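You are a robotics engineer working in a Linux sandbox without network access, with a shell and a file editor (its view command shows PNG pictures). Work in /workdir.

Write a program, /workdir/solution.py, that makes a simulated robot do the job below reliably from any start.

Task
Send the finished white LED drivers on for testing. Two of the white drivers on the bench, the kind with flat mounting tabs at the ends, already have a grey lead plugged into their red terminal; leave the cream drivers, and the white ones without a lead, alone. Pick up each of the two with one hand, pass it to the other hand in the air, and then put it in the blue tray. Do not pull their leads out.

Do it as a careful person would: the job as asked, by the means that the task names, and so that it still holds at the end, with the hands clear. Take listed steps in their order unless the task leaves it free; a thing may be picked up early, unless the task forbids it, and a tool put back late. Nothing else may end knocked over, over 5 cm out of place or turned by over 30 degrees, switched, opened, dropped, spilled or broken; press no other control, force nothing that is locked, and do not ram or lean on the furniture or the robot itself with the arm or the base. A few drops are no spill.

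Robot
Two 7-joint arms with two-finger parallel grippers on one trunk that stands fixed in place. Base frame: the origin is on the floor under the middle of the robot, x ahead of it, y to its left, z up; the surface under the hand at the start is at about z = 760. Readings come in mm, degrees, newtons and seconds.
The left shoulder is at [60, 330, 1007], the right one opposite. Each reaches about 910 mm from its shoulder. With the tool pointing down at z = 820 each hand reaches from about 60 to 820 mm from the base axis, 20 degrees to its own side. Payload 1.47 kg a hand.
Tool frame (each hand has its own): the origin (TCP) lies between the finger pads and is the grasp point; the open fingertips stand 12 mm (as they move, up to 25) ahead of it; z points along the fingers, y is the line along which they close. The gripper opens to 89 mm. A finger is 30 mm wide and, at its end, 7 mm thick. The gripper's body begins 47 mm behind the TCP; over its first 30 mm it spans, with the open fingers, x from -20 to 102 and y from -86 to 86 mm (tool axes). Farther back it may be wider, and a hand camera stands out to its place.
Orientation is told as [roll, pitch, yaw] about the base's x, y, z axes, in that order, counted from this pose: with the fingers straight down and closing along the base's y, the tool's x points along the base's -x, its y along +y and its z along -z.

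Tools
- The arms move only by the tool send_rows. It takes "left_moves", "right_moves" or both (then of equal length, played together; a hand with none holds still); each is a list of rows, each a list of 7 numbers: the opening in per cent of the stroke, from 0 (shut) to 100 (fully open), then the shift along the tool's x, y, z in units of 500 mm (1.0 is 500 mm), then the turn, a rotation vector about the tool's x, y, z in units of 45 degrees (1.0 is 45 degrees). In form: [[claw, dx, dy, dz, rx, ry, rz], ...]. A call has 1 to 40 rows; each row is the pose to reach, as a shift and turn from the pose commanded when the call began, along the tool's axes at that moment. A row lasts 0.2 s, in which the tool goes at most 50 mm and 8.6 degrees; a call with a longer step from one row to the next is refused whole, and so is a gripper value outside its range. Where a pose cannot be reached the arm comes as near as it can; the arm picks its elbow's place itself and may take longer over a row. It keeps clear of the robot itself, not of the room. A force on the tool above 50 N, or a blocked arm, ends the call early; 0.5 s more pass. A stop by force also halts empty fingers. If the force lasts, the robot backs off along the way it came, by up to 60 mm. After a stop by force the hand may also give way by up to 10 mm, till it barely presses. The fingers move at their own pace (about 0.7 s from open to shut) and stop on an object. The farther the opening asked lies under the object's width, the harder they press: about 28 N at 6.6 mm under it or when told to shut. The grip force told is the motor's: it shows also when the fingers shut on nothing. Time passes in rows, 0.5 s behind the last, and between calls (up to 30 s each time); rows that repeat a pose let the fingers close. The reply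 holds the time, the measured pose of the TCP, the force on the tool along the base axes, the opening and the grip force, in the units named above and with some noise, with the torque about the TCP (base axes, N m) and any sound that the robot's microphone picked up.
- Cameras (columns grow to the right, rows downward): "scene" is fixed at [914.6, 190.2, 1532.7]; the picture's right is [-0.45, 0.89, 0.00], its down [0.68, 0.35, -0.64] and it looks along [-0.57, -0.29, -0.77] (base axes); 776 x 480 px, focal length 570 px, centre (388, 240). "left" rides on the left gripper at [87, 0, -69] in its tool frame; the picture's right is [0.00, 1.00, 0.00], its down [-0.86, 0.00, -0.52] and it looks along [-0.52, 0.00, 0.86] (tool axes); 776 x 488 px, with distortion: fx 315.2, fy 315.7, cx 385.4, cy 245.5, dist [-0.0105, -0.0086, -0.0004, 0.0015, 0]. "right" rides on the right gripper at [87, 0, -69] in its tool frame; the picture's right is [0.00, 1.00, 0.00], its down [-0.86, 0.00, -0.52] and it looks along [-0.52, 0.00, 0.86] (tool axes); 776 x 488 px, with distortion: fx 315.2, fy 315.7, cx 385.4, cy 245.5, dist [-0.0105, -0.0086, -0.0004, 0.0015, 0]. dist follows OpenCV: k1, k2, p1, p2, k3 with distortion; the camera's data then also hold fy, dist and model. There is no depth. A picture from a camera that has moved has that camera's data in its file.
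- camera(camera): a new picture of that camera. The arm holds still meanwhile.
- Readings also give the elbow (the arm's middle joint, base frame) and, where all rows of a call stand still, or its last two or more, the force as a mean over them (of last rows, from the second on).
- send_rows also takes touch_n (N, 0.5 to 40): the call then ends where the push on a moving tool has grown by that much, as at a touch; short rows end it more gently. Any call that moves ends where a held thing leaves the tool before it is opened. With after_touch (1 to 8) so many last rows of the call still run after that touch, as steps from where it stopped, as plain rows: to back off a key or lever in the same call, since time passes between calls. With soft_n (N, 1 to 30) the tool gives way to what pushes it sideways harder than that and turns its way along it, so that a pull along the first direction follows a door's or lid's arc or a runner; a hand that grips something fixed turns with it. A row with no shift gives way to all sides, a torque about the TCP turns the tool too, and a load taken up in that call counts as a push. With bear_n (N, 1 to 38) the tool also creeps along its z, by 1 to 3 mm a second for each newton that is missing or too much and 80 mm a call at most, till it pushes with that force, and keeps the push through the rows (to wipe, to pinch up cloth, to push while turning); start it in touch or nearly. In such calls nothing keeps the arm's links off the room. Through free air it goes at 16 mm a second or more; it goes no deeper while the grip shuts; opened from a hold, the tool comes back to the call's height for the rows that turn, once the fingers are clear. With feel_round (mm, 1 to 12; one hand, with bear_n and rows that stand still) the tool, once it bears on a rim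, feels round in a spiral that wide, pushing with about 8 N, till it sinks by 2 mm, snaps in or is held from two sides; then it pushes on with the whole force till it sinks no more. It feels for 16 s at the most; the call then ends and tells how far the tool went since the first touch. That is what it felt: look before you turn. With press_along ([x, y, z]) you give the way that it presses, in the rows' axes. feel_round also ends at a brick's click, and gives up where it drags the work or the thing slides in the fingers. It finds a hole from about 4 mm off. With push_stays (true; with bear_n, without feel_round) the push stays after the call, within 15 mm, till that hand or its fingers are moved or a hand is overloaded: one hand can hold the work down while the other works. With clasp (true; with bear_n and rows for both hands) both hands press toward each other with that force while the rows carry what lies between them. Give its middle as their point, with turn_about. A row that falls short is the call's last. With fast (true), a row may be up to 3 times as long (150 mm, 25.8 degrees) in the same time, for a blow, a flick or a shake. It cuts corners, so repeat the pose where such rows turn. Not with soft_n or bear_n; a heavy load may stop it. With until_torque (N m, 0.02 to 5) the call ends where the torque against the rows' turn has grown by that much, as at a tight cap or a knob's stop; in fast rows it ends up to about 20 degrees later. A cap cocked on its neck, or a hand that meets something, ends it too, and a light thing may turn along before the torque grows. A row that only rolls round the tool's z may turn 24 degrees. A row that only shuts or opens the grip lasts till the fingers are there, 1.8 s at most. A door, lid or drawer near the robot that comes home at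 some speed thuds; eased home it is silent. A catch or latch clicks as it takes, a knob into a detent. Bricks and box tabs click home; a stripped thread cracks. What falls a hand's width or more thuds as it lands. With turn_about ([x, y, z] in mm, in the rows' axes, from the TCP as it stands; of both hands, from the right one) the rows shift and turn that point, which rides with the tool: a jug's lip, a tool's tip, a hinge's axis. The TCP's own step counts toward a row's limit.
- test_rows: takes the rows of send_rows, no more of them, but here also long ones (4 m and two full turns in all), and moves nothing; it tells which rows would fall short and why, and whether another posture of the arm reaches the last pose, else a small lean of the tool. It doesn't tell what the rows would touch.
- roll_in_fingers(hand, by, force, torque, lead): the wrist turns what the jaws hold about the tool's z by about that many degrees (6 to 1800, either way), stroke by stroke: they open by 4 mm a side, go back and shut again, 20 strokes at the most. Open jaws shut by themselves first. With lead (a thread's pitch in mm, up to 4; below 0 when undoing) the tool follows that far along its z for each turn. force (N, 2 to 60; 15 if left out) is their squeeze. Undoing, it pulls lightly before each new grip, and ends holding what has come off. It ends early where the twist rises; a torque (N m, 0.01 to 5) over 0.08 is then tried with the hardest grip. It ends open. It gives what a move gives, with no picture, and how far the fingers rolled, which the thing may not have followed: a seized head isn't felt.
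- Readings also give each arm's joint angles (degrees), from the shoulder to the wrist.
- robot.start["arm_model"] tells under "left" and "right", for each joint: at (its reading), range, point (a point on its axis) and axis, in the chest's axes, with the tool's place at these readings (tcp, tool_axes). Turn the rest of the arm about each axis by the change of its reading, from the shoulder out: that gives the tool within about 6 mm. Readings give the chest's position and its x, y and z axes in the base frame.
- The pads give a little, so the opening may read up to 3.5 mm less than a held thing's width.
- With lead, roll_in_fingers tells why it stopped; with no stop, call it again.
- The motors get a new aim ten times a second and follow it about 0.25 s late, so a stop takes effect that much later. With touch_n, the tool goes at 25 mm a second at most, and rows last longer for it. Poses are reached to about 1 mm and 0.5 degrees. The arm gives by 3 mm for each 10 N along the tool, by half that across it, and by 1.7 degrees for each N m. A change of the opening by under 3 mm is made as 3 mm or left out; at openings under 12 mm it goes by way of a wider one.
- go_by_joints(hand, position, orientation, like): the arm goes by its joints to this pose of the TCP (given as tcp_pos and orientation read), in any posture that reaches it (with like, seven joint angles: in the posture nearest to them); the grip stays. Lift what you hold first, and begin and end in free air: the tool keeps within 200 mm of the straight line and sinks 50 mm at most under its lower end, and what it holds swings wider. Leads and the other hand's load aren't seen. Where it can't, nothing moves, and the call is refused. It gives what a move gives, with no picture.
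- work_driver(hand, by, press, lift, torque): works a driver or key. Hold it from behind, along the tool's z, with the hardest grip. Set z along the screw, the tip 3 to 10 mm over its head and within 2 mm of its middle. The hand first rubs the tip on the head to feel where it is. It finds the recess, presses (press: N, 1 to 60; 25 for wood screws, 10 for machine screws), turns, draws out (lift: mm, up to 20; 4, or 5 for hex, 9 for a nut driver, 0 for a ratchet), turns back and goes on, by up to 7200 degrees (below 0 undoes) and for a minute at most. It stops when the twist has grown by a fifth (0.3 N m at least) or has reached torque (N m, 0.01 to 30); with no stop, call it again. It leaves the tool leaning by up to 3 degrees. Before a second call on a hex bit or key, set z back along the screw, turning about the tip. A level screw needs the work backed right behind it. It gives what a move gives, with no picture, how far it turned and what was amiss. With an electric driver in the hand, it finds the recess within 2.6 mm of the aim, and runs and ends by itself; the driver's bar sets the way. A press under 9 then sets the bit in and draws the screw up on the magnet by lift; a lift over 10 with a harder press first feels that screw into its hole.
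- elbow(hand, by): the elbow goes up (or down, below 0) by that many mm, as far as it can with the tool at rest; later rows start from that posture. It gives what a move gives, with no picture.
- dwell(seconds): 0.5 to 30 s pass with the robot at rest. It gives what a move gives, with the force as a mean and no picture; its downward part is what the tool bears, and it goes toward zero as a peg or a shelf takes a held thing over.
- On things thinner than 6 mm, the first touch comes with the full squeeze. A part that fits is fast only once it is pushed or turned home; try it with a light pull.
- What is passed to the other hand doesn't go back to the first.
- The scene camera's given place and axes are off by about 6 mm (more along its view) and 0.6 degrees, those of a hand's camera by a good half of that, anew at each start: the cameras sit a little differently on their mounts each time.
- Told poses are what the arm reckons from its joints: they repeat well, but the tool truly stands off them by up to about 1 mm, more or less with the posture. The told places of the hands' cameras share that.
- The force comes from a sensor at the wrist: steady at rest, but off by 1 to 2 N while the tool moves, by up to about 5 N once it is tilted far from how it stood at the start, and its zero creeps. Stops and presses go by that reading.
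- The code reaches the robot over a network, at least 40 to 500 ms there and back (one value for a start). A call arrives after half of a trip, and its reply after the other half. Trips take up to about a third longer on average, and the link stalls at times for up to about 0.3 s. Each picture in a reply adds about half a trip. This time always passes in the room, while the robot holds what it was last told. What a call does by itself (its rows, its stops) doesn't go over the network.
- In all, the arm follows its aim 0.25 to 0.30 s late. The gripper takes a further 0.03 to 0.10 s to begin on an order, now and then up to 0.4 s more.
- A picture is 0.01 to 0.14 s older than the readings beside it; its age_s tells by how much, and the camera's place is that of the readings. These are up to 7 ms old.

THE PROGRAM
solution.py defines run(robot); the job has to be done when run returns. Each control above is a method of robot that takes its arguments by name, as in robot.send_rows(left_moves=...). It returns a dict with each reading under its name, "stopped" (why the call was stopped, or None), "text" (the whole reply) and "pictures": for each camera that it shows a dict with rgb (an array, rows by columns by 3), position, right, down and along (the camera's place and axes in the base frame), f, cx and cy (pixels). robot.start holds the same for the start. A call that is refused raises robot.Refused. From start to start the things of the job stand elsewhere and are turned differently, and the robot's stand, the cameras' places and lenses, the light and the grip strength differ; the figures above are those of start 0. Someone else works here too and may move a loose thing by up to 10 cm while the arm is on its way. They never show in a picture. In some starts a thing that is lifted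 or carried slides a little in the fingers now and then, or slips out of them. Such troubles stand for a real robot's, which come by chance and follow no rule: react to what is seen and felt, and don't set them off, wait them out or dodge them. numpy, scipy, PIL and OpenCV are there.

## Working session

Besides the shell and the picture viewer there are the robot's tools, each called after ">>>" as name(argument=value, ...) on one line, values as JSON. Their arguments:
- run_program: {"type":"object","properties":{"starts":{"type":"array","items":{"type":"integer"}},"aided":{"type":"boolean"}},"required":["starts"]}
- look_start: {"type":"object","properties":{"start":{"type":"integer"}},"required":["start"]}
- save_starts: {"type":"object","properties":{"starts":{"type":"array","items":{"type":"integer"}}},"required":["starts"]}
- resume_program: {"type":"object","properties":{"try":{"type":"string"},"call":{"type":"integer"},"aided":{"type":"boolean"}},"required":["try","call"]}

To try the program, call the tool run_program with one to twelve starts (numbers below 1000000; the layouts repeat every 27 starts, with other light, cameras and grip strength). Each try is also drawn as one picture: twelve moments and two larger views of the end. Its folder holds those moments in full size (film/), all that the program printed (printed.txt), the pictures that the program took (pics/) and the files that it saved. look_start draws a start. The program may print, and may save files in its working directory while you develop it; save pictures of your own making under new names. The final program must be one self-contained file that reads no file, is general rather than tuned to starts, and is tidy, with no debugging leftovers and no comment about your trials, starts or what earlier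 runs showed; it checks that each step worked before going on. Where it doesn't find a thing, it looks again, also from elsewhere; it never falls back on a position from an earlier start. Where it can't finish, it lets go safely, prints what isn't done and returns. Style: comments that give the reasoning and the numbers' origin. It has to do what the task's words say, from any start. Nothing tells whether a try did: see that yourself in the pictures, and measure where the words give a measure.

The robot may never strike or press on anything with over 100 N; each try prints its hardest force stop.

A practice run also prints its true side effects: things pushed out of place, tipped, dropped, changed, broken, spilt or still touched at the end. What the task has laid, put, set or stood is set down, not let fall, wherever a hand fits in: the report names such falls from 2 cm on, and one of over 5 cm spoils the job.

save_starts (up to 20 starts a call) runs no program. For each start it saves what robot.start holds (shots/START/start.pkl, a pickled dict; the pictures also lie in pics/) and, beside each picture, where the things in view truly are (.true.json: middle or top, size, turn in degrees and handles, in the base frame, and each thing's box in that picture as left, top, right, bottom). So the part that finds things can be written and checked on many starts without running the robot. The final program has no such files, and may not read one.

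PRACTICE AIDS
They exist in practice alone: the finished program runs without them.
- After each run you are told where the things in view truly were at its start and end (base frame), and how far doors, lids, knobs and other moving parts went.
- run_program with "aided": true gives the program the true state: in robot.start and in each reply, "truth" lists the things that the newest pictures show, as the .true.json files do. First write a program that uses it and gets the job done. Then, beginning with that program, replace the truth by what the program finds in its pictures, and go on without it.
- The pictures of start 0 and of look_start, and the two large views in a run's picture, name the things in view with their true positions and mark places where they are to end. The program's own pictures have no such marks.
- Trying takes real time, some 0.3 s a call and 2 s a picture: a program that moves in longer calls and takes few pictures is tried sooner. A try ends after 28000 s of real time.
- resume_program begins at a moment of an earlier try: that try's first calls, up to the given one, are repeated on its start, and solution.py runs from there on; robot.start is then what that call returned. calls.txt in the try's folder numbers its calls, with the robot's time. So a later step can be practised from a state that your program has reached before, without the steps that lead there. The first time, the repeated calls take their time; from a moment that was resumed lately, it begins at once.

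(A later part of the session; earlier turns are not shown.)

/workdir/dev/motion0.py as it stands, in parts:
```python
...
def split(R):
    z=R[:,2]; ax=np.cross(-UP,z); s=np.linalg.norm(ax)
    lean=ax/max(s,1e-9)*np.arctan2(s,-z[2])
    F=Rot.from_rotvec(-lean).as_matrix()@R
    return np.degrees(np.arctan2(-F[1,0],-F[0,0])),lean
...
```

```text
98.2 given r [-20.    0.5  14.8] [533.0, -35.0, 979.0] -67.0 90 w 36.9 f 27.6 [-0.3, 0.2, -0.5]
99.8 free r [-20.    0.4  14.5] [533.0, -35.0, 979.0] -68.0 90 w 36.9 f 27.5 [-0.1, 0.1, -0.4]
103.6 turned r [-20.3  -0.9  15.7] [533.0, -149.0, 964.0] 90.0 90 w 36.9 f 27.9 [-0.2, 0.1, 0.1]
105.6 over r [-20.2  -0.3  15.5] [497.0, -209.0, 884.0] 96.0 90 w 36.9 f 27.5 [0.0, -0.1, 0.1]
107.3 over r [-19.4  -0.3  15.1] [498.0, -209.0, 814.0] 96.0 90 w 36.9 f 27.6 [0.1, 0.1, 0.2]
108.9 low r [-20.    0.1  15.7] [497.0, -210.0, 786.0] 96.0 90 w 36.9 f 27.7 [0.1, -0.4, 0.4]
  mv right [ 0.6 -0.1 15.8] 0.3 [-12.0, 18.4, 27.1, 127.1, -13.9, 37.1, 19.3]
  STOP 110.4 stopped in row 1 (right hand): the force on the tool changed by as much as was asked; the commanded pose now l
110.4 set r [-20.1  -0.6  14.8] [498.0, -209.0, 781.0] 96.0 90 w 36.9 f 27.9 [-0.3, 0.3, 0.9]
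113.5 end r [-19.5   0.6 122. ] [498.0, -210.0, 778.0] 95.0 93 w 46.4 f 0.0 [-0.1, 0.0, -0.2]

start 7: the program ran to its end; ended at 32 s after 23 calls; force stops 0; side effects: none; picture: runs/007_start7/film.png
truly, at the start (base frame, mm): wired flanged led driver middle [555.0, 127.0, 770.0], turned -137.0 degrees; tray wired top [583.0, -298.0, 763.0], turned 116.0 degrees; wired flanged led driver middle [632.0, 222.0, 770.0], turned 147.0 degrees; flanged led driver middle [684.0, 335.0, 874.0], turned 30.0 degrees; flanged led driver middle [655.0, 302.0, 833.0], turned 27.0 degrees; flanged led driver middle [683.0, 337.0, 853.0], turned 30.0 degrees; flanged led driver middle [653.0, 305.0, 812.0], turned 28.0 degrees; flanged led driver middle [720.0, 350.0, 874.0], turned 30.0 degrees; flanged led driver middle [683.0, 336.0, 833.0], turned 30.0 degrees; flanged led driver middle [718.0, 353.0, 853.0], turned 29.0 degrees; flanged led driver middle [654.0, 303.0, 791.0], turned 28.0 degrees; flanged led driver middle [682.0, 338.0, 812.0], turned 31.0 degrees; terminal release button middle [654.0, 240.0, 775.0], slid to -0.0 (shut 0.0, open 2.0); flanged led driver middle [716.0, 356.0, 833.0], turned 29.0 degrees; lead plug middle [601.0, 238.0, 766.0], turned to 0.4 degrees (shut 0.0, open 75.0); lead cable middle [572.0, 195.0, 772.0], turned to 1.6 degrees (shut 0.0, open 75.0)
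truly, at the end (base frame, mm): wired flanged led driver middle [533.0, -126.0, 770.0], turned -69.0 degrees; tray wired top [583.0, -298.0, 763.0], turned 116.0 degrees; wired flanged led driver middle [632.0, 222.0, 770.0], turned 147.0 degrees; terminal release button middle [505.0, -128.0, 775.0], slid to -0.0 (shut 0.0, open 2.0); output lead middle [497.0, -114.0, 772.0], turned -69.0 degrees; lead cable middle [477.0, -85.0, 772.0], turned to 2.6 degrees (shut 0.0, open 75.0); lead plug middle [501.0, 51.0, 764.0], turned to -0.7 degrees (shut 0.0, open 75.0); lead plug middle [447.0, -42.0, 764.0], turned to 0.8 degrees (shut 0.0, open 75.0); lead plug middle [553.0, 64.0, 766.0], turned to -0.5 degrees (shut 0.0, open 75.0); lead plug middle [582.0, 55.0, 768.0], turned to -0.5 degrees (shut 0.0, open 75.0); lead cable middle [548.0, 74.0, 762.0], turned to -0.8 degrees (shut 0.0, open 75.0); TO TEST tray middle [583.0, -298.0, 780.0], turned 116.0 degrees; lead plug middle [561.0, 89.0, 767.0], turned to -1.0 degrees (shut 0.0, open 75.0); lead plug middle [599.0, 76.0, 764.0], turned to 0.0 degrees (shut 0.0, open 75.0); output lead middle [586.0, 88.0, 762.0], turned -68.0 degrees; lead plug middle [646.0, -10.0, 765.0], turned to -0.8 degrees (shut 0.0, open 75.0)
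truly, parts that move: terminal release button slides from 0 (shut) to 2 (open) mm: -0 at the start, -0 to -0 on the way, -0 at the end; lead plug turns from 0 (shut) to 75 (open) degrees: 0.4 at the start, 0.4 to 0.4 on the way, 0.4 at the end; lead cable turns from 0 (shut) to 75 (open) degrees: 1.6 at the start, 1.6 to 1.6 on the way, 1.6 at the end; lead plug turns from 0 (shut) to 75 (open) degrees: -1.4 at the start, -1.4 to -1.4 on the way, -1.4 at the end; lead plug turns from 0 (shut) to 75 (open) degrees: -0.9 at the start, -0.9 to 0.1 on the way, 0.1 at the end; lead cable turns from 0 (shut) to 75 (open) degrees: 1.6 at the start, 1.6 to 1.6 on the way, 1.6 at the end; lead cable turns from 0 (shut) to 75 (open) degrees: -1.2 at the start, -1.2 to -1.2 on the way, -1.2 at the end; lead cable turns from 0 (shut) to 75 (open) degrees: -0.2 at the start, -0.3 to -0.2 on the way, -0.3 at the end
4.6 above l [-1.000e-01 -1.000e-01  1.602e+02] [555.0, 127.0, 770.0] -137.0 90 w 88.8 f 0.0 [-0.1, -0.2, -0.2]
5.6 above l [ 11.   -0.3 130.1] [555.0, 127.0, 770.0] -137.0 90 w 44.7 f 0.0 [-0.3, -0.2, -0.3]
6.9 above l [11.  -0.1 79.4] [555.0, 127.0, 770.0] -137.0 90 w 44.7 f 0.1 [-0.1, 0.0, 0.0]
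  mv left [-0.2 -0.4  5.5] 0.2 [-1.3, 27.0, 24.3, 115.3, -16.7, 40.9, -13.8]
  STOP 9.9 stopped in row 2 (left hand): the force on the tool changed by as much as was asked; the commanded pose now li
10.9 down l [11.  -0.1 22.5] [555.0, 127.0, 770.0] -137.0 90 w 44.7 f 0.1 [0.1, -0.3, -0.3]
12.3 shut l [10.9 -0.  22.5] [555.0, 127.0, 770.0] -137.0 90 w 35.7 f 28.3 [0.2, -0.1, -0.4]
13.6 up l [10.1 -0.7 22. ] [554.0, 128.0, 838.0] -137.0 90 w 35.7 f 27.3 [0.1, -0.1, -0.7]
15.2 up l [10.2 -0.2 21.8] [555.0, 128.0, 959.0] -137.0 90 w 35.7 f 28.2 [0.0, -0.1, -0.9]
21.5 wait l [10.8 -0.5 22. ] [555.0, 128.0, 958.0] -137.0 90 w 35.7 f 27.9 [-0.2, -0.5, -0.7]
23.7 carry l [10.6  0.2 21.9] [531.0, 40.0, 958.0] -90.0 90 w 35.7 f 27.4 [-0.2, -0.2, -0.7]
  mv left [0.5 7.  0.1] 11.1 [-17.8, 18.9, 36.6, 120.8, 87.1, 62.1, -45.4]
  mv right [ -8.1 -14.9   1.8] 10.9 [111.9, -43.3, -105.9, 120.9, 48.2, 55.4, -32.0]
  STOP 26.4 stopped in row 11 (left hand): the held thing left the tool; the commanded pose is now the measured one
26.4 show l [  12.7 -184.4  151.4] [533.0, -126.0, 770.0] -69.0 90 w 0.0 f 22.3 [-0.5, 0.2, -0.2]
LOST [{'name': 'wired flanged led driver', 'centre': [533.0, -126.0, 770.0], 'size': [37.0, 21.0, 80.0], 'yaw': -69.0, 'tilt': 90, 'foot_top_z': [760.0, 781.0]}, {'name': 'wired flanged led driver', 'centre': [632.0, 222.0, 770.0], 'size': [37.0, 21.0, 80.0], 'yaw': 147.0, 'tilt': 90, 'foot_top_z': [760.0, 781.0]}]

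start 8: the program ran to its end; ended at 114 s after 71 calls; force stops 0; side effects: none; picture: runs/007_start8/film.png
truly, at the start (base frame, mm): wired flanged led driver middle [505.0, 77.0, 770.0], turned -137.0 degrees; tray wired top [526.0, -348.0, 763.0], turned -84.0 degrees; wired flanged led driver middle [582.0, 172.0, 770.0], turned 147.0 degrees; terminal release button middle [493.0, 103.0, 775.0], slid to -0.0 (shut 0.0, open 2.0); output lead middle [502.0, 116.0, 772.0], turned -137.0 degrees; lead cable middle [522.0, 145.0, 772.0], turned to 1.6 degrees (shut 0.0, open 75.0); lead plug middle [542.0, 94.0, 764.0], turned to -0.9 degrees (shut 0.0, open 75.0); lead plug middle [512.0, 36.0, 769.0], turned to -1.4 degrees (shut 0.0, open 75.0); lead cable middle [498.0, 24.0, 762.0], turned to -0.6 degrees (shut 0.0, open 75.0); lead plug middle [551.0, 188.0, 766.0], turned to 0.4 degrees (shut 0.0, open 75.0); flanged led driver middle [605.0, 252.0, 833.0], turned 27.0 degrees; lead plug middle [503.0, 14.0, 766.0], turned to -0.2 degrees (shut 0.0, open 75.0); lead plug middle [451.0, 1.0, 764.0], turned to -0.7 degrees (shut 0.0, open 75.0); output lead middle [536.0, 38.0, 762.0], turned -68.0 degrees; lead cable middle [561.0, 55.0, 767.0], turned to -1.2 degrees (shut 0.0, open 75.0); lead cable middle [549.0, 40.0, 765.0], turned to -0.2 degrees (shut 0.0, open 75.0)
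truly, at the end (base frame, mm): wired flanged led driver middle [528.0, -390.0, 775.0], turned -83.0 degrees; tray wired top [526.0, -348.0, 763.0], turned -84.0 degrees; wired flanged led driver middle [526.0, -306.0, 778.0], turned 96.0 degrees; output lead middle [498.0, -333.0, 780.0], turned 96.0 degrees; lead cable middle [558.0, -328.0, 769.0], turned to -6.3 degrees (shut 0.0, open 75.0); terminal release button middle [500.0, -318.0, 774.0], slid to -0.0 (shut 0.0, open 2.0); lead plug middle [564.0, -275.0, 768.0], turned to 3.5 degrees (shut 0.0, open 75.0); lead cable middle [502.0, -366.0, 785.0], turned to 0.8 degrees (shut 0.0, open 75.0); TO TEST tray middle [526.0, -348.0, 780.0], turned -84.0 degrees; output lead middle [554.0, -362.0, 772.0], turned -83.0 degrees; lead plug middle [505.0, -418.0, 795.0], turned to -1.4 degrees (shut 0.0, open 75.0); terminal screwdriver middle [710.0, -382.0, 768.0], turned -78.0 degrees; flanged led driver middle [605.0, 252.0, 833.0], turned 27.0 degrees; flanged led driver middle [634.0, 285.0, 874.0], turned 30.0 degrees; led driver middle [730.0, -250.0, 770.0], turned 20.0 degrees; flanged led driver middle [603.0, 255.0, 812.0], turned 28.0 degrees
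truly, parts that move: terminal release button slides from 0 (shut) to 2 (open) mm: -0 at the start, -0 to -0 on the way, -0 at the end; lead cable turns from 0 (shut) to 75 (open) degrees: 1.6 at the start, 1.6 to 1.6 on the way, 1.6 at the end; lead plug turns from 0 (shut) to 75 (open) degrees: -0.9 at the start, -0.9 to 0.2 on the way, 0.1 at the end; lead plug turns from 0 (shut) to 75 (open) degrees: -1.4 at the start, -1.4 to -1.4 on the way, -1.4 at the end; lead cable turns from 0 (shut) to 75 (open) degrees: -0.6 at the start, -0.8 to -0.6 on the way, -0.8 at the end; lead plug turns from 0 (shut) to 75 (open) degrees: 0.4 at the start, 0.4 to 0.4 on the way, 0.4 at the end; lead plug turns from 0 (shut) to 75 (open) degrees: -0.2 at the start, -0.5 to -0.2 on the way, -0.5 at the end; lead plug turns from 0 (shut) to 75 (open) degrees: -0.7 at the start, -0.7 to -0.7 on the way, -0.7 at the end
 131.4, 33.0, 39.1, 142.1]
  STOP 55.9 stopped in row 1 (right hand): the force on the tool changed by as much as was asked; the commanded pose now l
55.9 set r [-22.2  -0.7  15.2] [527.0, -391.0, 775.0] -84.0 90 w 36.8 f 22.6 [-0.6, -0.4, 0.9]
59.3 end r [-22.5  -1.4 125.8] [527.0, -391.0, 774.0] -84.0 90 w 46.5 f 0.1 [0.0, -0.3, -0.4]
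64.1 above l [  0.3  -1.4 159.9] [582.0, 172.0, 770.0] 147.0 90 w 88.5 f 0.1 [0.1, 0.3, -0.1]
65.8 above l [ 10.6  -0.9 129.9] [582.0, 172.0, 770.0] 147.0 90 w 44.4 f 0.0 [-0.1, -0.1, 0.0]
67.6 above l [11.5 -0.6 79.5] [582.0, 172.0, 770.0] 147.0 90 w 44.4 f 0.3 [-0.1, 0.1, -0.2]
71.5 down l [10.7 -0.5 14.3] [582.0, 172.0, 770.0] 147.0 90 w 44.4 f 0.0 [-0.2, 0.2, 0.0]
73.1 shut l [11.3  0.4 14.7] [581.0, 172.0, 770.0] 147.0 90 w 36.8 f 23.4 [0.0, 0.1, 0.7]
75.2 up l [10.5  0.1 14.1] [582.0, 173.0, 846.0] 147.0 90 w 36.8 f 22.7 [0.2, 0.2, -0.5]
77.0 up l [10.5  0.1 14.1] [582.0, 173.0, 966.0] 147.0 90 w 36.8 f 22.6 [0.2, 0.2, -0.4]
83.6 wait l [10.6 -0.1 13.8] [582.0, 173.0, 966.0] 147.0 90 w 36.8 f 23.5 [0.0, 0.2, -0.5]
88.0 carry l [11.5  0.1 14.4] [532.0, 40.0, 965.0] -90.0 90 w 36.8 f 22.9 [0.1, 0.0, -0.3]
91.4 show l [11.3 -0.3 14.2] [532.0, -34.0, 980.0] -84.0 90 w 36.8 f 22.3 [-0.3, -0.3, 0.0]
91.4 show r [-21.1  -1.3  95.6] [532.0, -34.0, 980.0] -85.0 90 w 55.6 f 0.0 [-0.8, -1.5, -0.8]
94.7 in l [11.5 -0.2 14.2] [532.0, -34.0, 980.0] -85.0 90 w 36.8 f 22.8 [-0.8, -0.3, 0.1]
96.3 both r [-20.9  -0.2  14.5] [532.0, -34.0, 980.0] -76.0 90 w 36.4 f 23.6 [-0.3, -1.6, 2.4]
97.9 given r [-20.8   0.1  14.3] [532.0, -34.0, 979.0] -77.0 90 w 36.4 f 23.6 [-0.6, -1.6, -0.4]
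99.5 free r [-20.9   0.1  14.1] [532.0, -34.0, 979.0] -77.0 90 w 36.4 f 22.6 [-0.7, -1.4, -0.3]
103.3 turned r [-21.   -0.2  15.5] [532.0, -149.0, 964.0] 90.0 90 w 36.4 f 22.7 [0.0, -0.1, 0.0]
105.8 over r [-20.6  -0.7  15.3] [526.0, -305.0, 884.0] 96.0 90 w 36.4 f 23.1 [0.0, 0.1, 0.0]
107.6 over r [-20.6   0.3  14.5] [526.0, -306.0, 815.0] 96.0 90 w 36.4 f 23.0 [-0.1, -0.1, 0.2]
109.3 low r [-20.4   0.4  14.4] [526.0, -306.0, 787.0] 96.0 90 w 36.4 f 23.2 [-0.1, 0.0, -0.1]
  mv right [-1.1  0.4 16.4] 0.1 [120.6, -42.5, -112.5, 120.7, -51.4, 53.3, 32.0]
  STOP 110.7 stopped in row 1 (right hand): the force on the tool changed by as much as was asked; the commanded pose now l
110.7 set r [-20.6   0.7  15.4] [526.0, -306.0, 781.0] 96.0 90 w 36.4 f 23.1 [-0.5, -0.4, 1.2]
113.9 end r [-21.9  -0.6 122.3] [526.0, -306.0, 778.0] 96.0 92 w 46.5 f 0.0 [0.3, -0.4, 0.4]

start 9: the program ran to its end; ended at 99 s after 69 calls; force stops 0; side effects: none; picture: runs/007_start9/film.png
truly, at the start (base frame, mm): wired flanged led driver middle [555.0, 127.0, 770.0], turned -137.0 degrees; tray wired top [550.0, -135.0, 763.0], turned 173.0 degrees; wired flanged led driver middle [632.0, 222.0, 770.0], turned 147.0 degrees; output lead middle [552.0, 166.0, 772.0], turned -137.0 degrees; terminal release button middle [543.0, 153.0, 775.0], slid to -0.0 (shut 0.0, open 2.0); lead cable middle [572.0, 195.0, 772.0], turned to 1.6 degrees (shut 0.0, open 75.0); flanged led driver middle [655.0, 302.0, 833.0], turned 27.0 degrees; flanged led driver middle [684.0, 335.0, 874.0], turned 30.0 degrees; lead plug middle [601.0, 238.0, 766.0], turned to 0.4 degrees (shut 0.0, open 75.0); flanged led driver middle [653.0, 305.0, 812.0], turned 28.0 degrees; flanged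 led driver middle [683.0, 337.0, 853.0], turned 30.0 degrees; lead plug middle [592.0, 144.0, 764.0], turned to -0.9 degrees (shut 0.0, open 75.0); flanged led driver middle [654.0, 303.0, 791.0], turned 28.0 degrees; flanged led driver middle [683.0, 336.0, 833.0], turned 30.0 degrees; lead plug middle [562.0, 86.0, 769.0], turned to -1.4 degrees (shut 0.0, open 75.0); terminal release button middle [654.0, 240.0, 775.0], slid to -0.0 (shut 0.0, open 2.0)
truly, at the end (base frame, mm): wired flanged led driver middle [592.0, -143.0, 775.0], turned -7.0 degrees; tray wired top [550.0, -135.0, 763.0], turned 173.0 degrees; wired flanged led driver middle [509.0, -125.0, 778.0], turned 173.0 degrees; output lead middle [529.0, -158.0, 780.0], turned 173.0 degrees; lead cable middle [538.0, -99.0, 769.0], turned to -6.1 degrees (shut 0.0, open 75.0); terminal release button middle [515.0, -153.0, 774.0], slid to -0.0 (shut 0.0, open 2.0); lead plug middle [489.0, -81.0, 768.0], turned to 2.9 degrees (shut 0.0, open 75.0); lead cable middle [562.0, -163.0, 785.0], turned to 0.8 degrees (shut 0.0, open 75.0); TO TEST tray middle [550.0, -135.0, 780.0], turned 173.0 degrees; output lead middle [571.0, -111.0, 772.0], turned -7.0 degrees; lead plug middle [613.0, -171.0, 795.0], turned to -1.3 degrees (shut 0.0, open 75.0); lead plug middle [501.0, 51.0, 764.0], turned to -0.7 degrees (shut 0.0, open 75.0); lead plug middle [646.0, -10.0, 765.0], turned to -0.8 degrees (shut 0.0, open 75.0); lead plug middle [582.0, 55.0, 768.0], turned to -0.5 degrees (shut 0.0, open 75.0); lead plug middle [553.0, 64.0, 766.0], turned to -0.5 degrees (shut 0.0, open 75.0); lead cable middle [548.0, 74.0, 762.0], turned to -0.8 degrees (shut 0.0, open 75.0)
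truly, parts that move: terminal release button slides from 0 (shut) to 2 (open) mm: -0 at the start, -0 to -0 on the way, -0 at the end; lead cable turns from 0 (shut) to 75 (open) degrees: 1.6 at the start, -3.2 to 3.2 on the way, 3.2 at the end; lead plug turns from 0 (shut) to 75 (open) degrees: 0.4 at the start, 0.4 to 0.4 on the way, 0.4 at the end; lead plug turns from 0 (shut) to 75 (open) degrees: -0.9 at the start, -0.9 to 0.1 on the way, 0.1 at the end; lead plug turns from 0 (shut) to 75 (open) degrees: -1.4 at the start, -1.4 to -1.4 on the way, -1.4 at the end; lead cable turns from 0 (shut) to 75 (open) degrees: 1.6 at the start, 1.6 to 1.6 on the way, 1.6 at the end; lead cable turns from 0 (shut) to 75 (open) degrees: -1.2 at the start, -1.2 to -1.2 on the way, -1.2 at the end; lead cable turns from 0 (shut) to 75 (open) degrees: -0.2 at the start, -0.3 to -0.2 on the way, -0.3 at the end
8.1, 50.7, -61.4, 104.4, 52.3, 59.0, 81.8]
  STOP 47.4 stopped in row 1 (right hand): the force on the tool changed by as much as was asked; the commanded pose now l
47.4 set r [-22.4  -0.4  15.8] [592.0, -144.0, 774.0] -7.0 90 w 36.7 f 27.6 [0.6, -0.1, 0.8]
50.6 end r [-22.4  -0.9 125.9] [592.0, -144.0, 774.0] -7.0 90 w 46.3 f 0.0 [0.3, 0.1, 0.4]
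55.1 above l [  0.4  -1.5 159.6] [632.0, 222.0, 770.0] 147.0 90 w 88.3 f 0.0 [0.0, -0.2, 0.1]
56.5 above l [ 12.2  -0.9 130. ] [632.0, 222.0, 770.0] 147.0 90 w 43.9 f 0.1 [0.0, 0.0, 0.0]
58.0 above l [12.3 -1.  79.7] [632.0, 222.0, 770.0] 147.0 90 w 43.9 f 0.1 [-0.3, 0.0, -0.1]
61.4 down l [11.3 -0.8 14.7] [632.0, 222.0, 770.0] 147.0 90 w 43.9 f 0.2 [0.0, 0.1, 0.1]
62.9 shut l [11.1  0.8 15.9] [631.0, 223.0, 770.0] 147.0 90 w 35.5 f 27.7 [0.0, -0.3, 1.9]
64.6 up l [11.4  0.5 15. ] [632.0, 223.0, 845.0] 147.0 90 w 35.5 f 27.8 [-0.1, -0.2, -0.5]
66.3 up l [10.8  0.4 15.1] [632.0, 223.0, 965.0] 147.0 90 w 35.5 f 28.1 [0.0, -0.1, -0.4]
69.8 wait l [11.5 -0.1 15.9] [632.0, 222.0, 964.0] 147.0 90 w 35.5 f 28.2 [-0.1, -0.1, -0.4]
74.0 carry l [10.7 -0.  15.2] [531.0, 40.0, 964.0] -90.0 90 w 35.5 f 27.7 [-0.1, -0.2, -0.4]
77.3 show l [10.9  0.2 15.2] [532.0, -35.0, 979.0] -39.0 90 w 35.5 f 28.3 [0.2, -0.3, 0.6]
77.3 show r [-20.2   1.3  94.9] [532.0, -35.0, 979.0] -43.0 90 w 55.7 f 0.0 [-0.3, 0.5, 0.7]
80.1 in l [11.   0.1 15. ] [532.0, -35.0, 979.0] -43.0 90 w 35.5 f 27.5 [0.4, -0.3, 0.8]
81.8 both r [-20.7   0.5  15.1] [532.0, -35.0, 979.0] -45.0 90 w 36.7 f 27.7 [-0.2, 0.0, 0.2]
83.5 given r [-20.8  -0.3  15.1] [532.0, -35.0, 980.0] -47.0 90 w 36.7 f 28.3 [0.1, 0.1, 0.4]
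85.0 free r [-20.8  -0.3  14.9] [532.0, -35.0, 980.0] -49.0 90 w 36.7 f 27.4 [0.0, 0.0, 0.3]
88.5 turned r [-21.    0.2  15. ] [532.0, -150.0, 965.0] 89.0 90 w 36.7 f 27.7 [0.2, 0.4, 0.3]
92.0 over r [-21.4   0.2  16. ] [508.0, -125.0, 884.0] 172.0 89 w 36.7 f 27.3 [0.4, 0.3, 0.3]
93.5 over r [-21.1  -0.4  15.4] [508.0, -125.0, 814.0] 172.0 89 w 36.7 f 27.3 [-0.2, -0.4, 0.3]
94.8 low r [-21.2   0.2  15.8] [509.0, -125.0, 786.0] 173.0 89 w 36.7 f 27.8 [-0.1, 0.2, 0.4]
  mv right [ 0.   0.9 16.1] 0.2 [156.7, -33.7, -126.9, 118.2, -37.6, 46.5, -30.3]
  STOP 96.1 stopped in row 1 (right hand): the force on the tool changed by as much as was asked; the commanded pose now l
96.1 set r [-21.    0.1  15.1] [509.0, -124.0, 781.0] 172.0 89 w 36.7 f 27.5 [0.5, -0.1, 1.4]
99.1 end r [-20.6   0.3 122.2] [509.0, -125.0, 778.0] 173.0 92 w 46.3 f 0.0 [0.2, 0.2, 0.4]

start 10: the program ran to its end; ended at 117 s after 71 calls; force stops 0; side effects: none; picture: runs/007_start10/film.png
truly, at the start (base frame, mm): wired flanged led driver middle [455.0, 127.0, 770.0], turned -137.0 degrees; tray wired top [426.0, -195.0, 763.0], turned -96.0 degrees; wired flanged led driver middle [532.0, 222.0, 770.0], turned 147.0 degrees; TO TEST tray middle [426.0, -195.0, 780.0], turned -96.0 degrees; terminal release button middle [443.0, 153.0, 775.0], slid to -0.0 (shut 0.0, open 2.0); output lead middle [452.0, 166.0, 772.0], turned -137.0 degrees; lead plug middle [546.0, -10.0, 765.0], turned to -0.8 degrees (shut 0.0, open 75.0); flanged led driver middle [555.0, 302.0, 833.0], turned 27.0 degrees; lead cable middle [472.0, 195.0, 772.0], turned to 1.6 degrees (shut 0.0, open 75.0); flanged led driver middle [584.0, 335.0, 874.0], turned 30.0 degrees; lead plug middle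 [492.0, 144.0, 764.0], turned to -0.9 degrees (shut 0.0, open 75.0); lead plug middle [462.0, 86.0, 769.0], turned to -1.4 degrees (shut 0.0, open 75.0); flanged led driver middle [583.0, 337.0, 853.0], turned 30.0 degrees; lead cable middle [511.0, 105.0, 767.0], turned to -1.2 degrees (shut 0.0, open 75.0); flanged led driver middle [553.0, 305.0, 812.0], turned 28.0 degrees; lead plug middle [401.0, 51.0, 764.0], turned to -0.7 degrees (shut 0.0, open 75.0)
truly, at the end (base frame, mm): wired flanged led driver middle [417.0, -236.0, 775.0], turned -94.0 degrees; tray wired top [427.0, -194.0, 763.0], turned -96.0 degrees; wired flanged led driver middle [436.0, -154.0, 778.0], turned 84.0 degrees; lead cable middle [458.0, -180.0, 769.0], turned to -6.1 degrees (shut 0.0, open 75.0); output lead middle [403.0, -175.0, 780.0], turned 84.0 degrees; terminal release button middle [408.0, -161.0, 774.0], slid to -0.0 (shut 0.0, open 2.0); lead plug middle [474.0, -130.0, 768.0], turned to 2.7 degrees (shut 0.0, open 75.0); lead cable middle [400.0, -208.0, 785.0], turned to 1.7 degrees (shut 0.0, open 75.0); TO TEST tray middle [427.0, -194.0, 780.0], turned -96.0 degrees; output lead middle [448.0, -213.0, 773.0], turned -94.0 degrees; lead plug middle [392.0, -259.0, 795.0], turned to -1.5 degrees (shut 0.0, open 75.0); lead plug middle [546.0, -10.0, 765.0], turned to -0.8 degrees (shut 0.0, open 75.0); flanged led driver middle [555.0, 302.0, 833.0], turned 27.0 degrees; flanged led driver middle [584.0, 335.0, 874.0], turned 30.0 degrees; flanged led driver middle [583.0, 337.0, 853.0], turned 30.0 degrees; lead plug middle [586.0, -5.0, 764.0], turned to -0.1 degrees (shut 0.0, open 75.0)
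truly, parts that move: terminal release button slides from 0 (shut) to 2 (open) mm: -0 at the start, -0 to -0 on the way, -0 at the end; lead plug turns from 0 (shut) to 75 (open) degrees: -0.8 at the start, -0.8 to -0.8 on the way, -0.8 at the end; lead cable turns from 0 (shut) to 75 (open) degrees: 1.6 at the start, 1.6 to 1.6 on the way, 1.6 at the end; lead plug turns from 0 (shut) to 75 (open) degrees: -0.9 at the start, -0.9 to 0.1 on the way, 0.1 at the end; lead plug turns from 0 (shut) to 75 (open) degrees: -1.4 at the start, -1.4 to -1.4 on the way, -1.4 at the end; lead cable turns from 0 (shut) to 75 (open) degrees: -1.2 at the start, -1.2 to -1.2 on the way, -1.2 at the end; lead plug turns from 0 (shut) to 75 (open) degrees: -0.7 at the start, -0.7 to -0.7 on the way, -0.7 at the end; lead cable turns from 0 (shut) to 75 (open) degrees: -0.2 at the start, -0.3 to -0.2 on the way, -0.3 at the end
 -125.1]
  STOP 56.4 stopped in row 1 (right hand): the force on the tool changed by as much as was asked; the commanded pose now l
56.4 set r [-20.5   0.1  16.1] [416.0, -236.0, 778.0] -96.0 96 w 36.4 f 24.0 [0.1, 0.0, 0.0]
60.0 end r [-1.940e+01 -1.000e-01  1.264e+02] [415.0, -236.0, 774.0] -95.0 90 w 46.4 f 0.0 [0.2, 0.2, -0.2]
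64.8 above l [ -0.6  -0.5 159.6] [532.0, 222.0, 770.0] 147.0 90 w 88.4 f 0.0 [-0.3, -0.3, -0.3]
66.7 above l [ 11.    0.2 130.1] [532.0, 222.0, 770.0] 147.0 90 w 44.4 f 0.1 [-0.3, -0.5, -0.1]
68.5 above l [10.7 -0.7 79.3] [532.0, 222.0, 770.0] 147.0 90 w 44.4 f 0.0 [-0.3, -0.2, -0.3]
72.5 down l [10.8  0.  15.1] [532.0, 222.0, 770.0] 147.0 90 w 44.4 f 0.1 [-0.2, -0.2, -0.3]
74.1 shut l [11.   0.2 15.5] [532.0, 222.0, 770.0] 147.0 90 w 35.6 f 23.0 [0.1, -0.1, 1.9]
76.3 up l [10.2 -0.2 15.4] [533.0, 222.0, 845.0] 147.0 90 w 35.6 f 24.1 [-0.4, -0.3, -0.7]
78.2 up l [10.4 -0.1 15.1] [533.0, 222.0, 965.0] 147.0 90 w 35.6 f 23.7 [-0.1, -0.2, -0.8]
84.8 wait l [10.4 -0.1 14.9] [533.0, 222.0, 965.0] 147.0 90 w 35.6 f 23.1 [-0.2, -0.2, -0.9]
89.3 carry l [11.2 -0.2 15.6] [533.0, 40.0, 964.0] -90.0 90 w 35.6 f 23.3 [-0.3, -0.1, -0.8]
92.7 show l [11.   0.4 16. ] [533.0, -36.0, 980.0] -37.0 90 w 35.6 f 23.6 [-1.8, -1.0, 0.3]
92.7 show r [-20.1   1.1  94.6] [533.0, -36.0, 980.0] -46.0 90 w 55.6 f 0.1 [-0.2, -0.6, 0.8]
96.1 in l [11.3  0.5 16. ] [533.0, -36.0, 980.0] -45.0 90 w 35.6 f 23.8 [-1.8, -0.9, 0.3]
98.1 both r [-19.5  -0.3  15.9] [533.0, -36.0, 981.0] 127.0 90 w 36.4 f 23.4 [0.5, -0.7, 0.7]
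99.7 given r [-19.6  -0.5  15.6] [533.0, -36.0, 982.0] -85.0 90 w 36.4 f 23.5 [-0.1, -0.5, 0.4]
101.3 free r [-19.6  -0.4  15.5] [533.0, -36.0, 982.0] -130.0 90 w 36.4 f 23.9 [-0.2, -0.4, 0.3]
105.2 turned r [-20.2  -0.3  16.5] [533.0, -151.0, 965.0] 90.0 90 w 36.4 f 24.6 [0.1, 0.2, -0.7]
107.5 over r [-20.   -0.2  15.6] [436.0, -154.0, 885.0] 84.0 90 w 36.4 f 23.9 [0.0, -0.1, -0.5]
109.4 over r [-20.3  -0.7  15.6] [436.0, -153.0, 815.0] 84.0 90 w 36.4 f 23.9 [0.1, 0.3, -0.7]
111.2 low r [-20.3  -0.3  16.4] [436.0, -154.0, 786.0] 84.0 90 w 36.4 f 23.7 [0.2, 0.1, -0.3]
  mv right [-0.4  0.  16.1] 0.2 [89.7, 24.8, -65.1, 134.7, 36.1, 40.0, 3.7]
  STOP 112.6 stopped in row 1 (right hand): the force on the tool changed by as much as was asked; the commanded pose now l
112.6 set r [-20.1  -0.8  16. ] [436.0, -153.0, 780.0] 84.0 90 w 36.4 f 24.2 [0.3, -0.4, 1.1]
116.1 end r [-20.9   0.2 122.1] [436.0, -154.0, 778.0] 84.0 93 w 46.4 f 0.1 [0.2, 0.0, 0.2]

start 11: the program ran to its end; ended at 105 s after 71 calls; force stops 0; side effects: none; picture: runs/007_start11/film.png
truly, at the start (base frame, mm): wired flanged led driver middle [455.0, 177.0, 770.0], turned -137.0 degrees; tray wired top [456.0, -89.0, 763.0], turned 110.0 degrees; wired flanged led driver middle [532.0, 272.0, 770.0], turned 147.0 degrees; flanged led driver middle [584.0, 385.0, 874.0], turned 30.0 degrees; flanged led driver middle [555.0, 352.0, 833.0], turned 27.0 degrees; flanged led driver middle [583.0, 387.0, 853.0], turned 30.0 degrees; flanged led driver middle [620.0, 400.0, 874.0], turned 30.0 degrees; flanged led driver middle [553.0, 355.0, 812.0], turned 28.0 degrees; flanged led driver middle [583.0, 386.0, 833.0], turned 30.0 degrees; flanged led driver middle [618.0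, 403.0, 853.0], turned 29.0 degrees; flanged led driver middle [554.0, 353.0, 791.0], turned 28.0 degrees; flanged led driver middle [582.0, 388.0, 812.0], turned 31.0 degrees; lead cable middle [472.0, 245.0, 772.0], turned to 1.6 degrees (shut 0.0, open 75.0); TO TEST tray middle [456.0, -89.0, 780.0], turned 110.0 degrees; flanged led driver middle [616.0, 406.0, 833.0], turned 29.0 degrees; lead plug middle [501.0, 288.0, 766.0], turned to 0.4 degrees (shut 0.0, open 75.0)
truly, at the end (base frame, mm): wired flanged led driver middle [470.0, -128.0, 775.0], turned -69.0 degrees; tray wired top [456.0, -89.0, 763.0], turned 110.0 degrees; wired flanged led driver middle [448.0, -48.0, 778.0], turned 110.0 degrees; output lead middle [427.0, -81.0, 780.0], turned 110.0 degrees; lead cable middle [484.0, -60.0, 769.0], turned to -6.5 degrees (shut 0.0, open 75.0); terminal release button middle [426.0, -66.0, 774.0], slid to -0.0 (shut 0.0, open 2.0); lead plug middle [477.0, -8.0, 768.0], turned to 3.2 degrees (shut 0.0, open 75.0); lead cable middle [439.0, -112.0, 785.0], turned to 0.6 degrees (shut 0.0, open 75.0); TO TEST tray middle [456.0, -89.0, 780.0], turned 110.0 degrees; output lead middle [489.0, -94.0, 773.0], turned -69.0 degrees; lead plug middle [455.0, -161.0, 795.0], turned to -1.4 degrees (shut 0.0, open 75.0); lead plug middle [546.0, 40.0, 765.0], turned to -0.8 degrees (shut 0.0, open 75.0); lead plug middle [482.0, 105.0, 768.0], turned to -0.5 degrees (shut 0.0, open 75.0); lead plug middle [586.0, 45.0, 764.0], turned to -0.1 degrees (shut 0.0, open 75.0); lead plug middle [453.0, 114.0, 766.0], turned to -0.6 degrees (shut 0.0, open 75.0); lead plug middle [401.0, 101.0, 764.0], turned to -0.7 degrees (shut 0.0, open 75.0)
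truly, parts that move: lead cable turns from 0 (shut) to 75 (open) degrees: 1.6 at the start, -3.4 to 3.3 on the way, 3.3 at the end; lead plug turns from 0 (shut) to 75 (open) degrees: 0.4 at the start, 0.4 to 1.2 on the way, 1.2 at the end; terminal release button slides from 0 (shut) to 2 (open) mm: -0 at the start, -0 to -0 on the way, -0 at the end; lead plug turns from 0 (shut) to 75 (open) degrees: -1.4 at the start, -1.4 to -1.4 on the way, -1.4 at the end; lead plug turns from 0 (shut) to 75 (open) degrees: -0.9 at the start, -0.9 to 0.1 on the way, 0.1 at the end; lead cable turns from 0 (shut) to 75 (open) degrees: 1.6 at the start, 1.6 to 1.6 on the way, 1.6 at the end; lead cable turns from 0 (shut) to 75 (open) degrees: -1.2 at the start, -1.2 to -1.2 on the way, -1.2 at the end; lead cable turns from 0 (shut) to 75 (open) degrees: -0.2 at the start, -0.3 to -0.2 on the way, -0.3 at the end
.1 [34.8, 11.0, -8.1, 136.7, 2.9, 32.6, -175.6]
  STOP 51.1 stopped in row 1 (right hand): the force on the tool changed by as much as was asked; the commanded pose now l
51.1 set r [-24.1   0.3  15.3] [469.0, -129.0, 775.0] -70.0 90 w 36.3 f 27.9 [-0.2, 0.3, 0.6]
54.2 end r [-25.1  -1.  126.5] [469.0, -130.0, 774.0] -70.0 90 w 46.4 f 0.0 [-0.1, 0.2, 0.2]
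58.8 above l [ -0.2  -1.1 159.4] [532.0, 272.0, 770.0] 147.0 90 w 88.4 f 0.1 [0.0, 0.1, 0.4]
60.2 above l [ 10.6  -1.6 129.7] [532.0, 272.0, 770.0] 147.0 90 w 44.9 f 0.1 [0.2, -0.2, 0.3]
61.7 above l [11.3 -1.  79.8] [532.0, 272.0, 770.0] 147.0 90 w 44.9 f 0.0 [-0.1, -0.1, 0.3]
65.1 down l [11.8 -1.2 14.5] [532.0, 272.0, 770.0] 147.0 90 w 44.9 f 0.0 [0.2, 0.3, 0.3]
66.6 shut l [11.7 -1.2 15.5] [532.0, 271.0, 770.0] 147.0 90 w 35.6 f 27.7 [-0.2, 0.1, 3.7]
68.4 up l [11.9 -1.  14.9] [532.0, 271.0, 845.0] 147.0 90 w 35.6 f 27.8 [0.1, 0.1, 0.0]
70.1 up l [11.3 -0.5 14.6] [532.0, 272.0, 966.0] 147.0 90 w 35.6 f 27.5 [0.0, 0.0, -0.1]
77.0 wait l [11.5 -0.  14.9] [531.0, 272.0, 965.0] 147.0 90 w 35.6 f 27.4 [-0.1, -0.1, -0.1]
81.3 carry l [11.9  0.1 14.8] [532.0, 40.0, 965.0] -90.0 90 w 35.6 f 27.5 [-0.1, 0.1, -0.1]
84.6 show l [11.6  0.5 16.1] [532.0, -36.0, 980.0] -128.0 90 w 35.6 f 27.2 [0.0, 0.4, 0.2]
84.6 show r [-20.5  -0.1  93.9] [532.0, -36.0, 980.0] -123.0 90 w 55.7 f 0.0 [0.8, 0.2, -0.2]
87.4 in l [11.7  0.8 16. ] [532.0, -36.0, 980.0] -124.0 90 w 35.6 f 27.0 [0.0, 0.2, 0.0]
89.1 both r [-20.   -0.1  15.3] [532.0, -36.0, 980.0] -126.0 90 w 36.3 f 27.6 [0.9, 0.1, -0.3]
90.8 given r [-20.   -0.1  15.3] [532.0, -36.0, 980.0] -127.0 90 w 36.3 f 27.9 [1.0, 0.1, -0.3]
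92.3 free r [-20.   -0.1  15.2] [532.0, -36.0, 980.0] -128.0 90 w 36.3 f 27.4 [1.1, 0.2, -0.2]
95.8 turned r [-20.4  -0.   15.5] [532.0, -151.0, 965.0] 90.0 90 w 36.3 f 27.9 [0.2, 0.1, 0.4]
97.9 over r [-19.6   0.4  14.9] [447.0, -47.0, 885.0] 110.0 90 w 36.3 f 27.7 [0.1, -0.1, 0.1]
99.4 over r [-19.8   0.3  15.7] [447.0, -48.0, 814.0] 110.0 90 w 36.3 f 27.7 [0.1, 0.0, 0.5]
100.8 low r [-20.1  -0.4  15. ] [447.0, -47.0, 787.0] 110.0 90 w 36.3 f 27.9 [0.2, 0.0, 0.4]
  mv right [-0.4  0.3 15.7] 0.1 [41.8, 20.2, -6.4, 121.7, 3.6, 38.2, 13.0]
  STOP 102.1 stopped in row 1 (right hand): the force on the tool changed by as much as was asked; the commanded pose now l
102.1 set r [-19.9  -0.1  14.7] [447.0, -47.0, 781.0] 110.0 90 w 36.3 f 27.3 [-0.1, -0.1, 1.4]
105.1 end r [-19.3   0.8 122.2] [448.0, -48.0, 778.0] 110.0 92 w 46.4 f 0.1 [0.2, 0.0, 0.1]

start 12: the program ran to its end; ended at 28 s after 18 calls; force stops 0; side effects: wired flanged was dropped, not set down; picture: runs/007_start12/film.png
truly, at the start (base frame, mm): wired flanged led driver middle [455.0, 127.0, 770.0], turned -137.0 degrees; tray wired top [477.0, -384.0, 763.0], turned 135.0 degrees; wired flanged led driver middle [532.0, 222.0, 770.0], turned 147.0 degrees; TO TEST tray middle [477.0, -384.0, 780.0], turned 135.0 degrees; lead plug middle [462.0, 86.0, 769.0], turned to -1.4 degrees (shut 0.0, open 75.0); terminal screwdriver middle [660.0, -332.0, 768.0], turned -78.0 degrees; terminal release button middle [443.0, 153.0, 775.0], slid to -0.0 (shut 0.0, open 2.0); lead plug middle [482.0, 55.0, 768.0], turned to -0.5 degrees (shut 0.0, open 75.0); lead plug middle [453.0, 64.0, 766.0], turned to -0.2 degrees (shut 0.0, open 75.0); lead cable middle [448.0, 74.0, 762.0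], turned to -0.6 degrees (shut 0.0, open 75.0); lead cable middle [499.0, 90.0, 765.0], turned to -0.2 degrees (shut 0.0, open 75.0); lead cable middle [511.0, 105.0, 767.0], turned to -1.2 degrees (shut 0.0, open 75.0); output lead middle [486.0, 88.0, 762.0], turned -68.0 degrees; output lead middle [452.0, 166.0, 772.0], turned -137.0 degrees; lead plug middle [499.0, 76.0, 764.0], turned to 0.0 degrees (shut 0.0, open 75.0); lead cable middle [523.0, 88.0, 768.0], turned to -1.0 degrees (shut 0.0, open 75.0)
truly, at the end (base frame, mm): wired flanged led driver middle [459.0, 123.0, 777.0], turned -129.0 degrees; tray wired top [477.0, -384.0, 763.0], turned 135.0 degrees; wired flanged led driver middle [532.0, 222.0, 770.0], turned 147.0 degrees; TO TEST tray middle [477.0, -384.0, 780.0], turned 135.0 degrees; terminal release button middle [443.0, 147.0, 777.0], slid to -0.0 (shut 0.0, open 2.0); output lead middle [451.0, 161.0, 773.0], turned -129.0 degrees; lead cable middle [466.0, 192.0, 772.0], turned to -1.2 degrees (shut 0.0, open 75.0); lead plug middle [462.0, 89.0, 766.0], turned to -7.7 degrees (shut 0.0, open 75.0); lead plug middle [491.0, 144.0, 764.0], turned to 0.1 degrees (shut 0.0, open 75.0); lead cable middle [499.0, 90.0, 765.0], turned to -0.2 degrees (shut 0.0, open 75.0); lead plug middle [453.0, 64.0, 766.0], turned to -0.5 degrees (shut 0.0, open 75.0); output lead middle [486.0, 88.0, 762.0], turned -68.0 degrees; lead cable middle [448.0, 74.0, 762.0], turned to -0.8 degrees (shut 0.0, open 75.0); lead cable middle [512.0, 107.0, 763.0], turned to -2.7 degrees (shut 0.0, open 75.0); lead plug middle [482.0, 55.0, 768.0], turned to -0.5 degrees (shut 0.0, open 75.0); lead cable middle [523.0, 88.0, 768.0], turned to -1.0 degrees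 (shut 0.0, open 75.0)
truly, parts that move: lead plug turns from 0 (shut) to 75 (open) degrees: -1.4 at the start, -1.4 to -1.4 on the way, -1.4 at the end; terminal release button slides from 0 (shut) to 2 (open) mm: -0 at the start, -0 to -0 on the way, -0 at the end; lead plug turns from 0 (shut) to 75 (open) degrees: -0.5 at the start, -0.5 to -0.5 on the way, -0.5 at the end; lead plug turns from 0 (shut) to 75 (open) degrees: -0.2 at the start, -0.5 to -0.2 on the way, -0.5 at the end; lead cable turns from 0 (shut) to 75 (open) degrees: -0.6 at the start, -0.8 to -0.6 on the way, -0.8 at the end; lead cable turns from 0 (shut) to 75 (open) degrees: -0.2 at the start, -0.3 to -0.2 on the way, -0.2 at the end; lead cable turns from 0 (shut) to 75 (open) degrees: -1.2 at the start, -1.2 to -1.2 on the way, -1.2 at the end; lead plug turns from 0 (shut) to 75 (open) degrees: 0 at the start, 0 to 0 on the way, 0 at the end
5.2 above l [  0.6  -0.7 159.6] [455.0, 127.0, 770.0] -137.0 90 w 88.9 f 0.1 [-0.2, -0.1, 0.1]
7.7 above l [ 11.1  -0.2 130.3] [455.0, 127.0, 770.0] -137.0 90 w 44.8 f 0.1 [-0.1, -0.3, 0.0]
9.9 above l [10.8 -0.2 79.6] [455.0, 127.0, 770.0] -137.0 90 w 44.8 f 0.0 [0.2, -0.1, 0.0]
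  mv left [-0.9  0.3  5.5] 0.3 [22.1, 11.0, 4.5, 136.7, -1.6, 32.2, -19.3]
  STOP 14.1 stopped in row 2 (left hand): the force on the tool changed by as much as was asked; the commanded pose now li
15.4 down l [11.8 -0.4 22.6] [455.0, 127.0, 770.0] -137.0 90 w 44.8 f 0.0 [0.1, -0.1, 0.0]
17.6 shut l [11.7 -0.5 22.6] [455.0, 127.0, 770.0] -137.0 90 w 35.7 f 28.5 [-0.2, -0.2, 0.4]
19.8 up l [11.2  0.  22.2] [456.0, 127.0, 838.0] -137.0 90 w 35.7 f 27.6 [-0.1, 0.0, -0.3]
  STOP 21.6 stopped in row 5 (left hand): the held thing left the tool; the commanded pose is now the measured one
21.6 up l [ 14.9   0.5 203.5] [459.0, 123.0, 777.0] -129.0 99 w 0.0 f 18.5 [-0.3, 0.0, 0.0]
LOST [{'name': 'wired flanged led driver', 'centre': [459.0, 123.0, 777.0], 'size': [37.0, 21.0, 80.0], 'yaw': -129.0, 'tilt': 99, 'foot_top_z': [760.0, 794.0]}, {'name': 'wired flanged led driver', 'centre': [532.0, 222.0, 770.0], 'size': [37.0, 21.0, 80.0], 'yaw': 147.0, 'tilt': 90, 'foot_top_z': [760.0, 781.0]}]
```

```bash
cd /workdir
grep -l MOVED runs/007_*/printed.txt; python3 - <<'E'
import re,glob
for k in range(1,13):
    out=[]
    for l in open(f'runs/007_start{k}/printed.txt'):
        m=re.match(r'[\d.]+ (shut|up|carry|show|given|turned|over|set) (.) \[([^\]]*)\] \[.*?\] (\S+) (\S+) w',l)
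        if m and not(m[1]=='show' and m[2]=='r'):
            v=[float(x) for x in m[3].split()]; out.append(f"{m[1][:2]}{v[0]:.0f},{v[2]:.0f},{m[5]}")
    if k in(1,4,5,7,10,12): print(k,' '.join(out))
E
```

```text
1 sh10,23,90 up10,22,90 up10,23,90 ca10,23,90 sh10,23,90 gi-21,15,90 tu-22,16,90 ov-22,16,90 ov-22,18,95 se-22,18,94 sh11,15,90 up11,14,90 up11,18,88 ca10,18,88 sh10,18,90 gi-22,16,90 tu-21,19,96 ov-20,18,96 ov-20,19,96 se-21,18,96
4 sh10,23,90 up10,23,90 up10,22,90 ca10,23,90 sh10,22,90 gi-22,16,90 tu-22,15,90 ov-23,15,90 ov-23,15,90 se-23,15,90 sh10,16,90 up10,14,90 up10,20,87 ca10,22,86 sh9,23,90 gi-26,15,90 tu-26,16,96 ov-26,16,95 ov-26,16,95 se-25,16,95
5 sh10,22,90 up10,22,90 up10,22,90 ca10,22,90 sh10,23,90 gi-22,15,90 tu-23,16,90 ov-23,16,90 ov-22,16,90 se-22,16,90 sh11,15,90 up11,16,90 up11,15,90 ca10,15,90 sh9,17,90 gi-22,17,90 tu-23,17,90 ov-23,18,90 ov-23,17,90 se-23,17,90
7 sh11,22,90 up10,22,90 up10,22,90 ca11,22,90 sh13,151,90
10 sh11,24,90 up11,28,87 up11,28,87 ca11,29,87 sh10,28,90 gi-22,15,90 tu-21,15,93 ov-21,16,97 ov-20,17,97 se-20,16,96 sh11,16,90 up10,15,90 up10,15,90 ca11,16,90 sh11,16,90 gi-20,16,90 tu-20,16,90 ov-20,16,90 ov-20,16,90 se-20,16,90
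12 sh12,23,90 up11,22,90 up15,204,99
```

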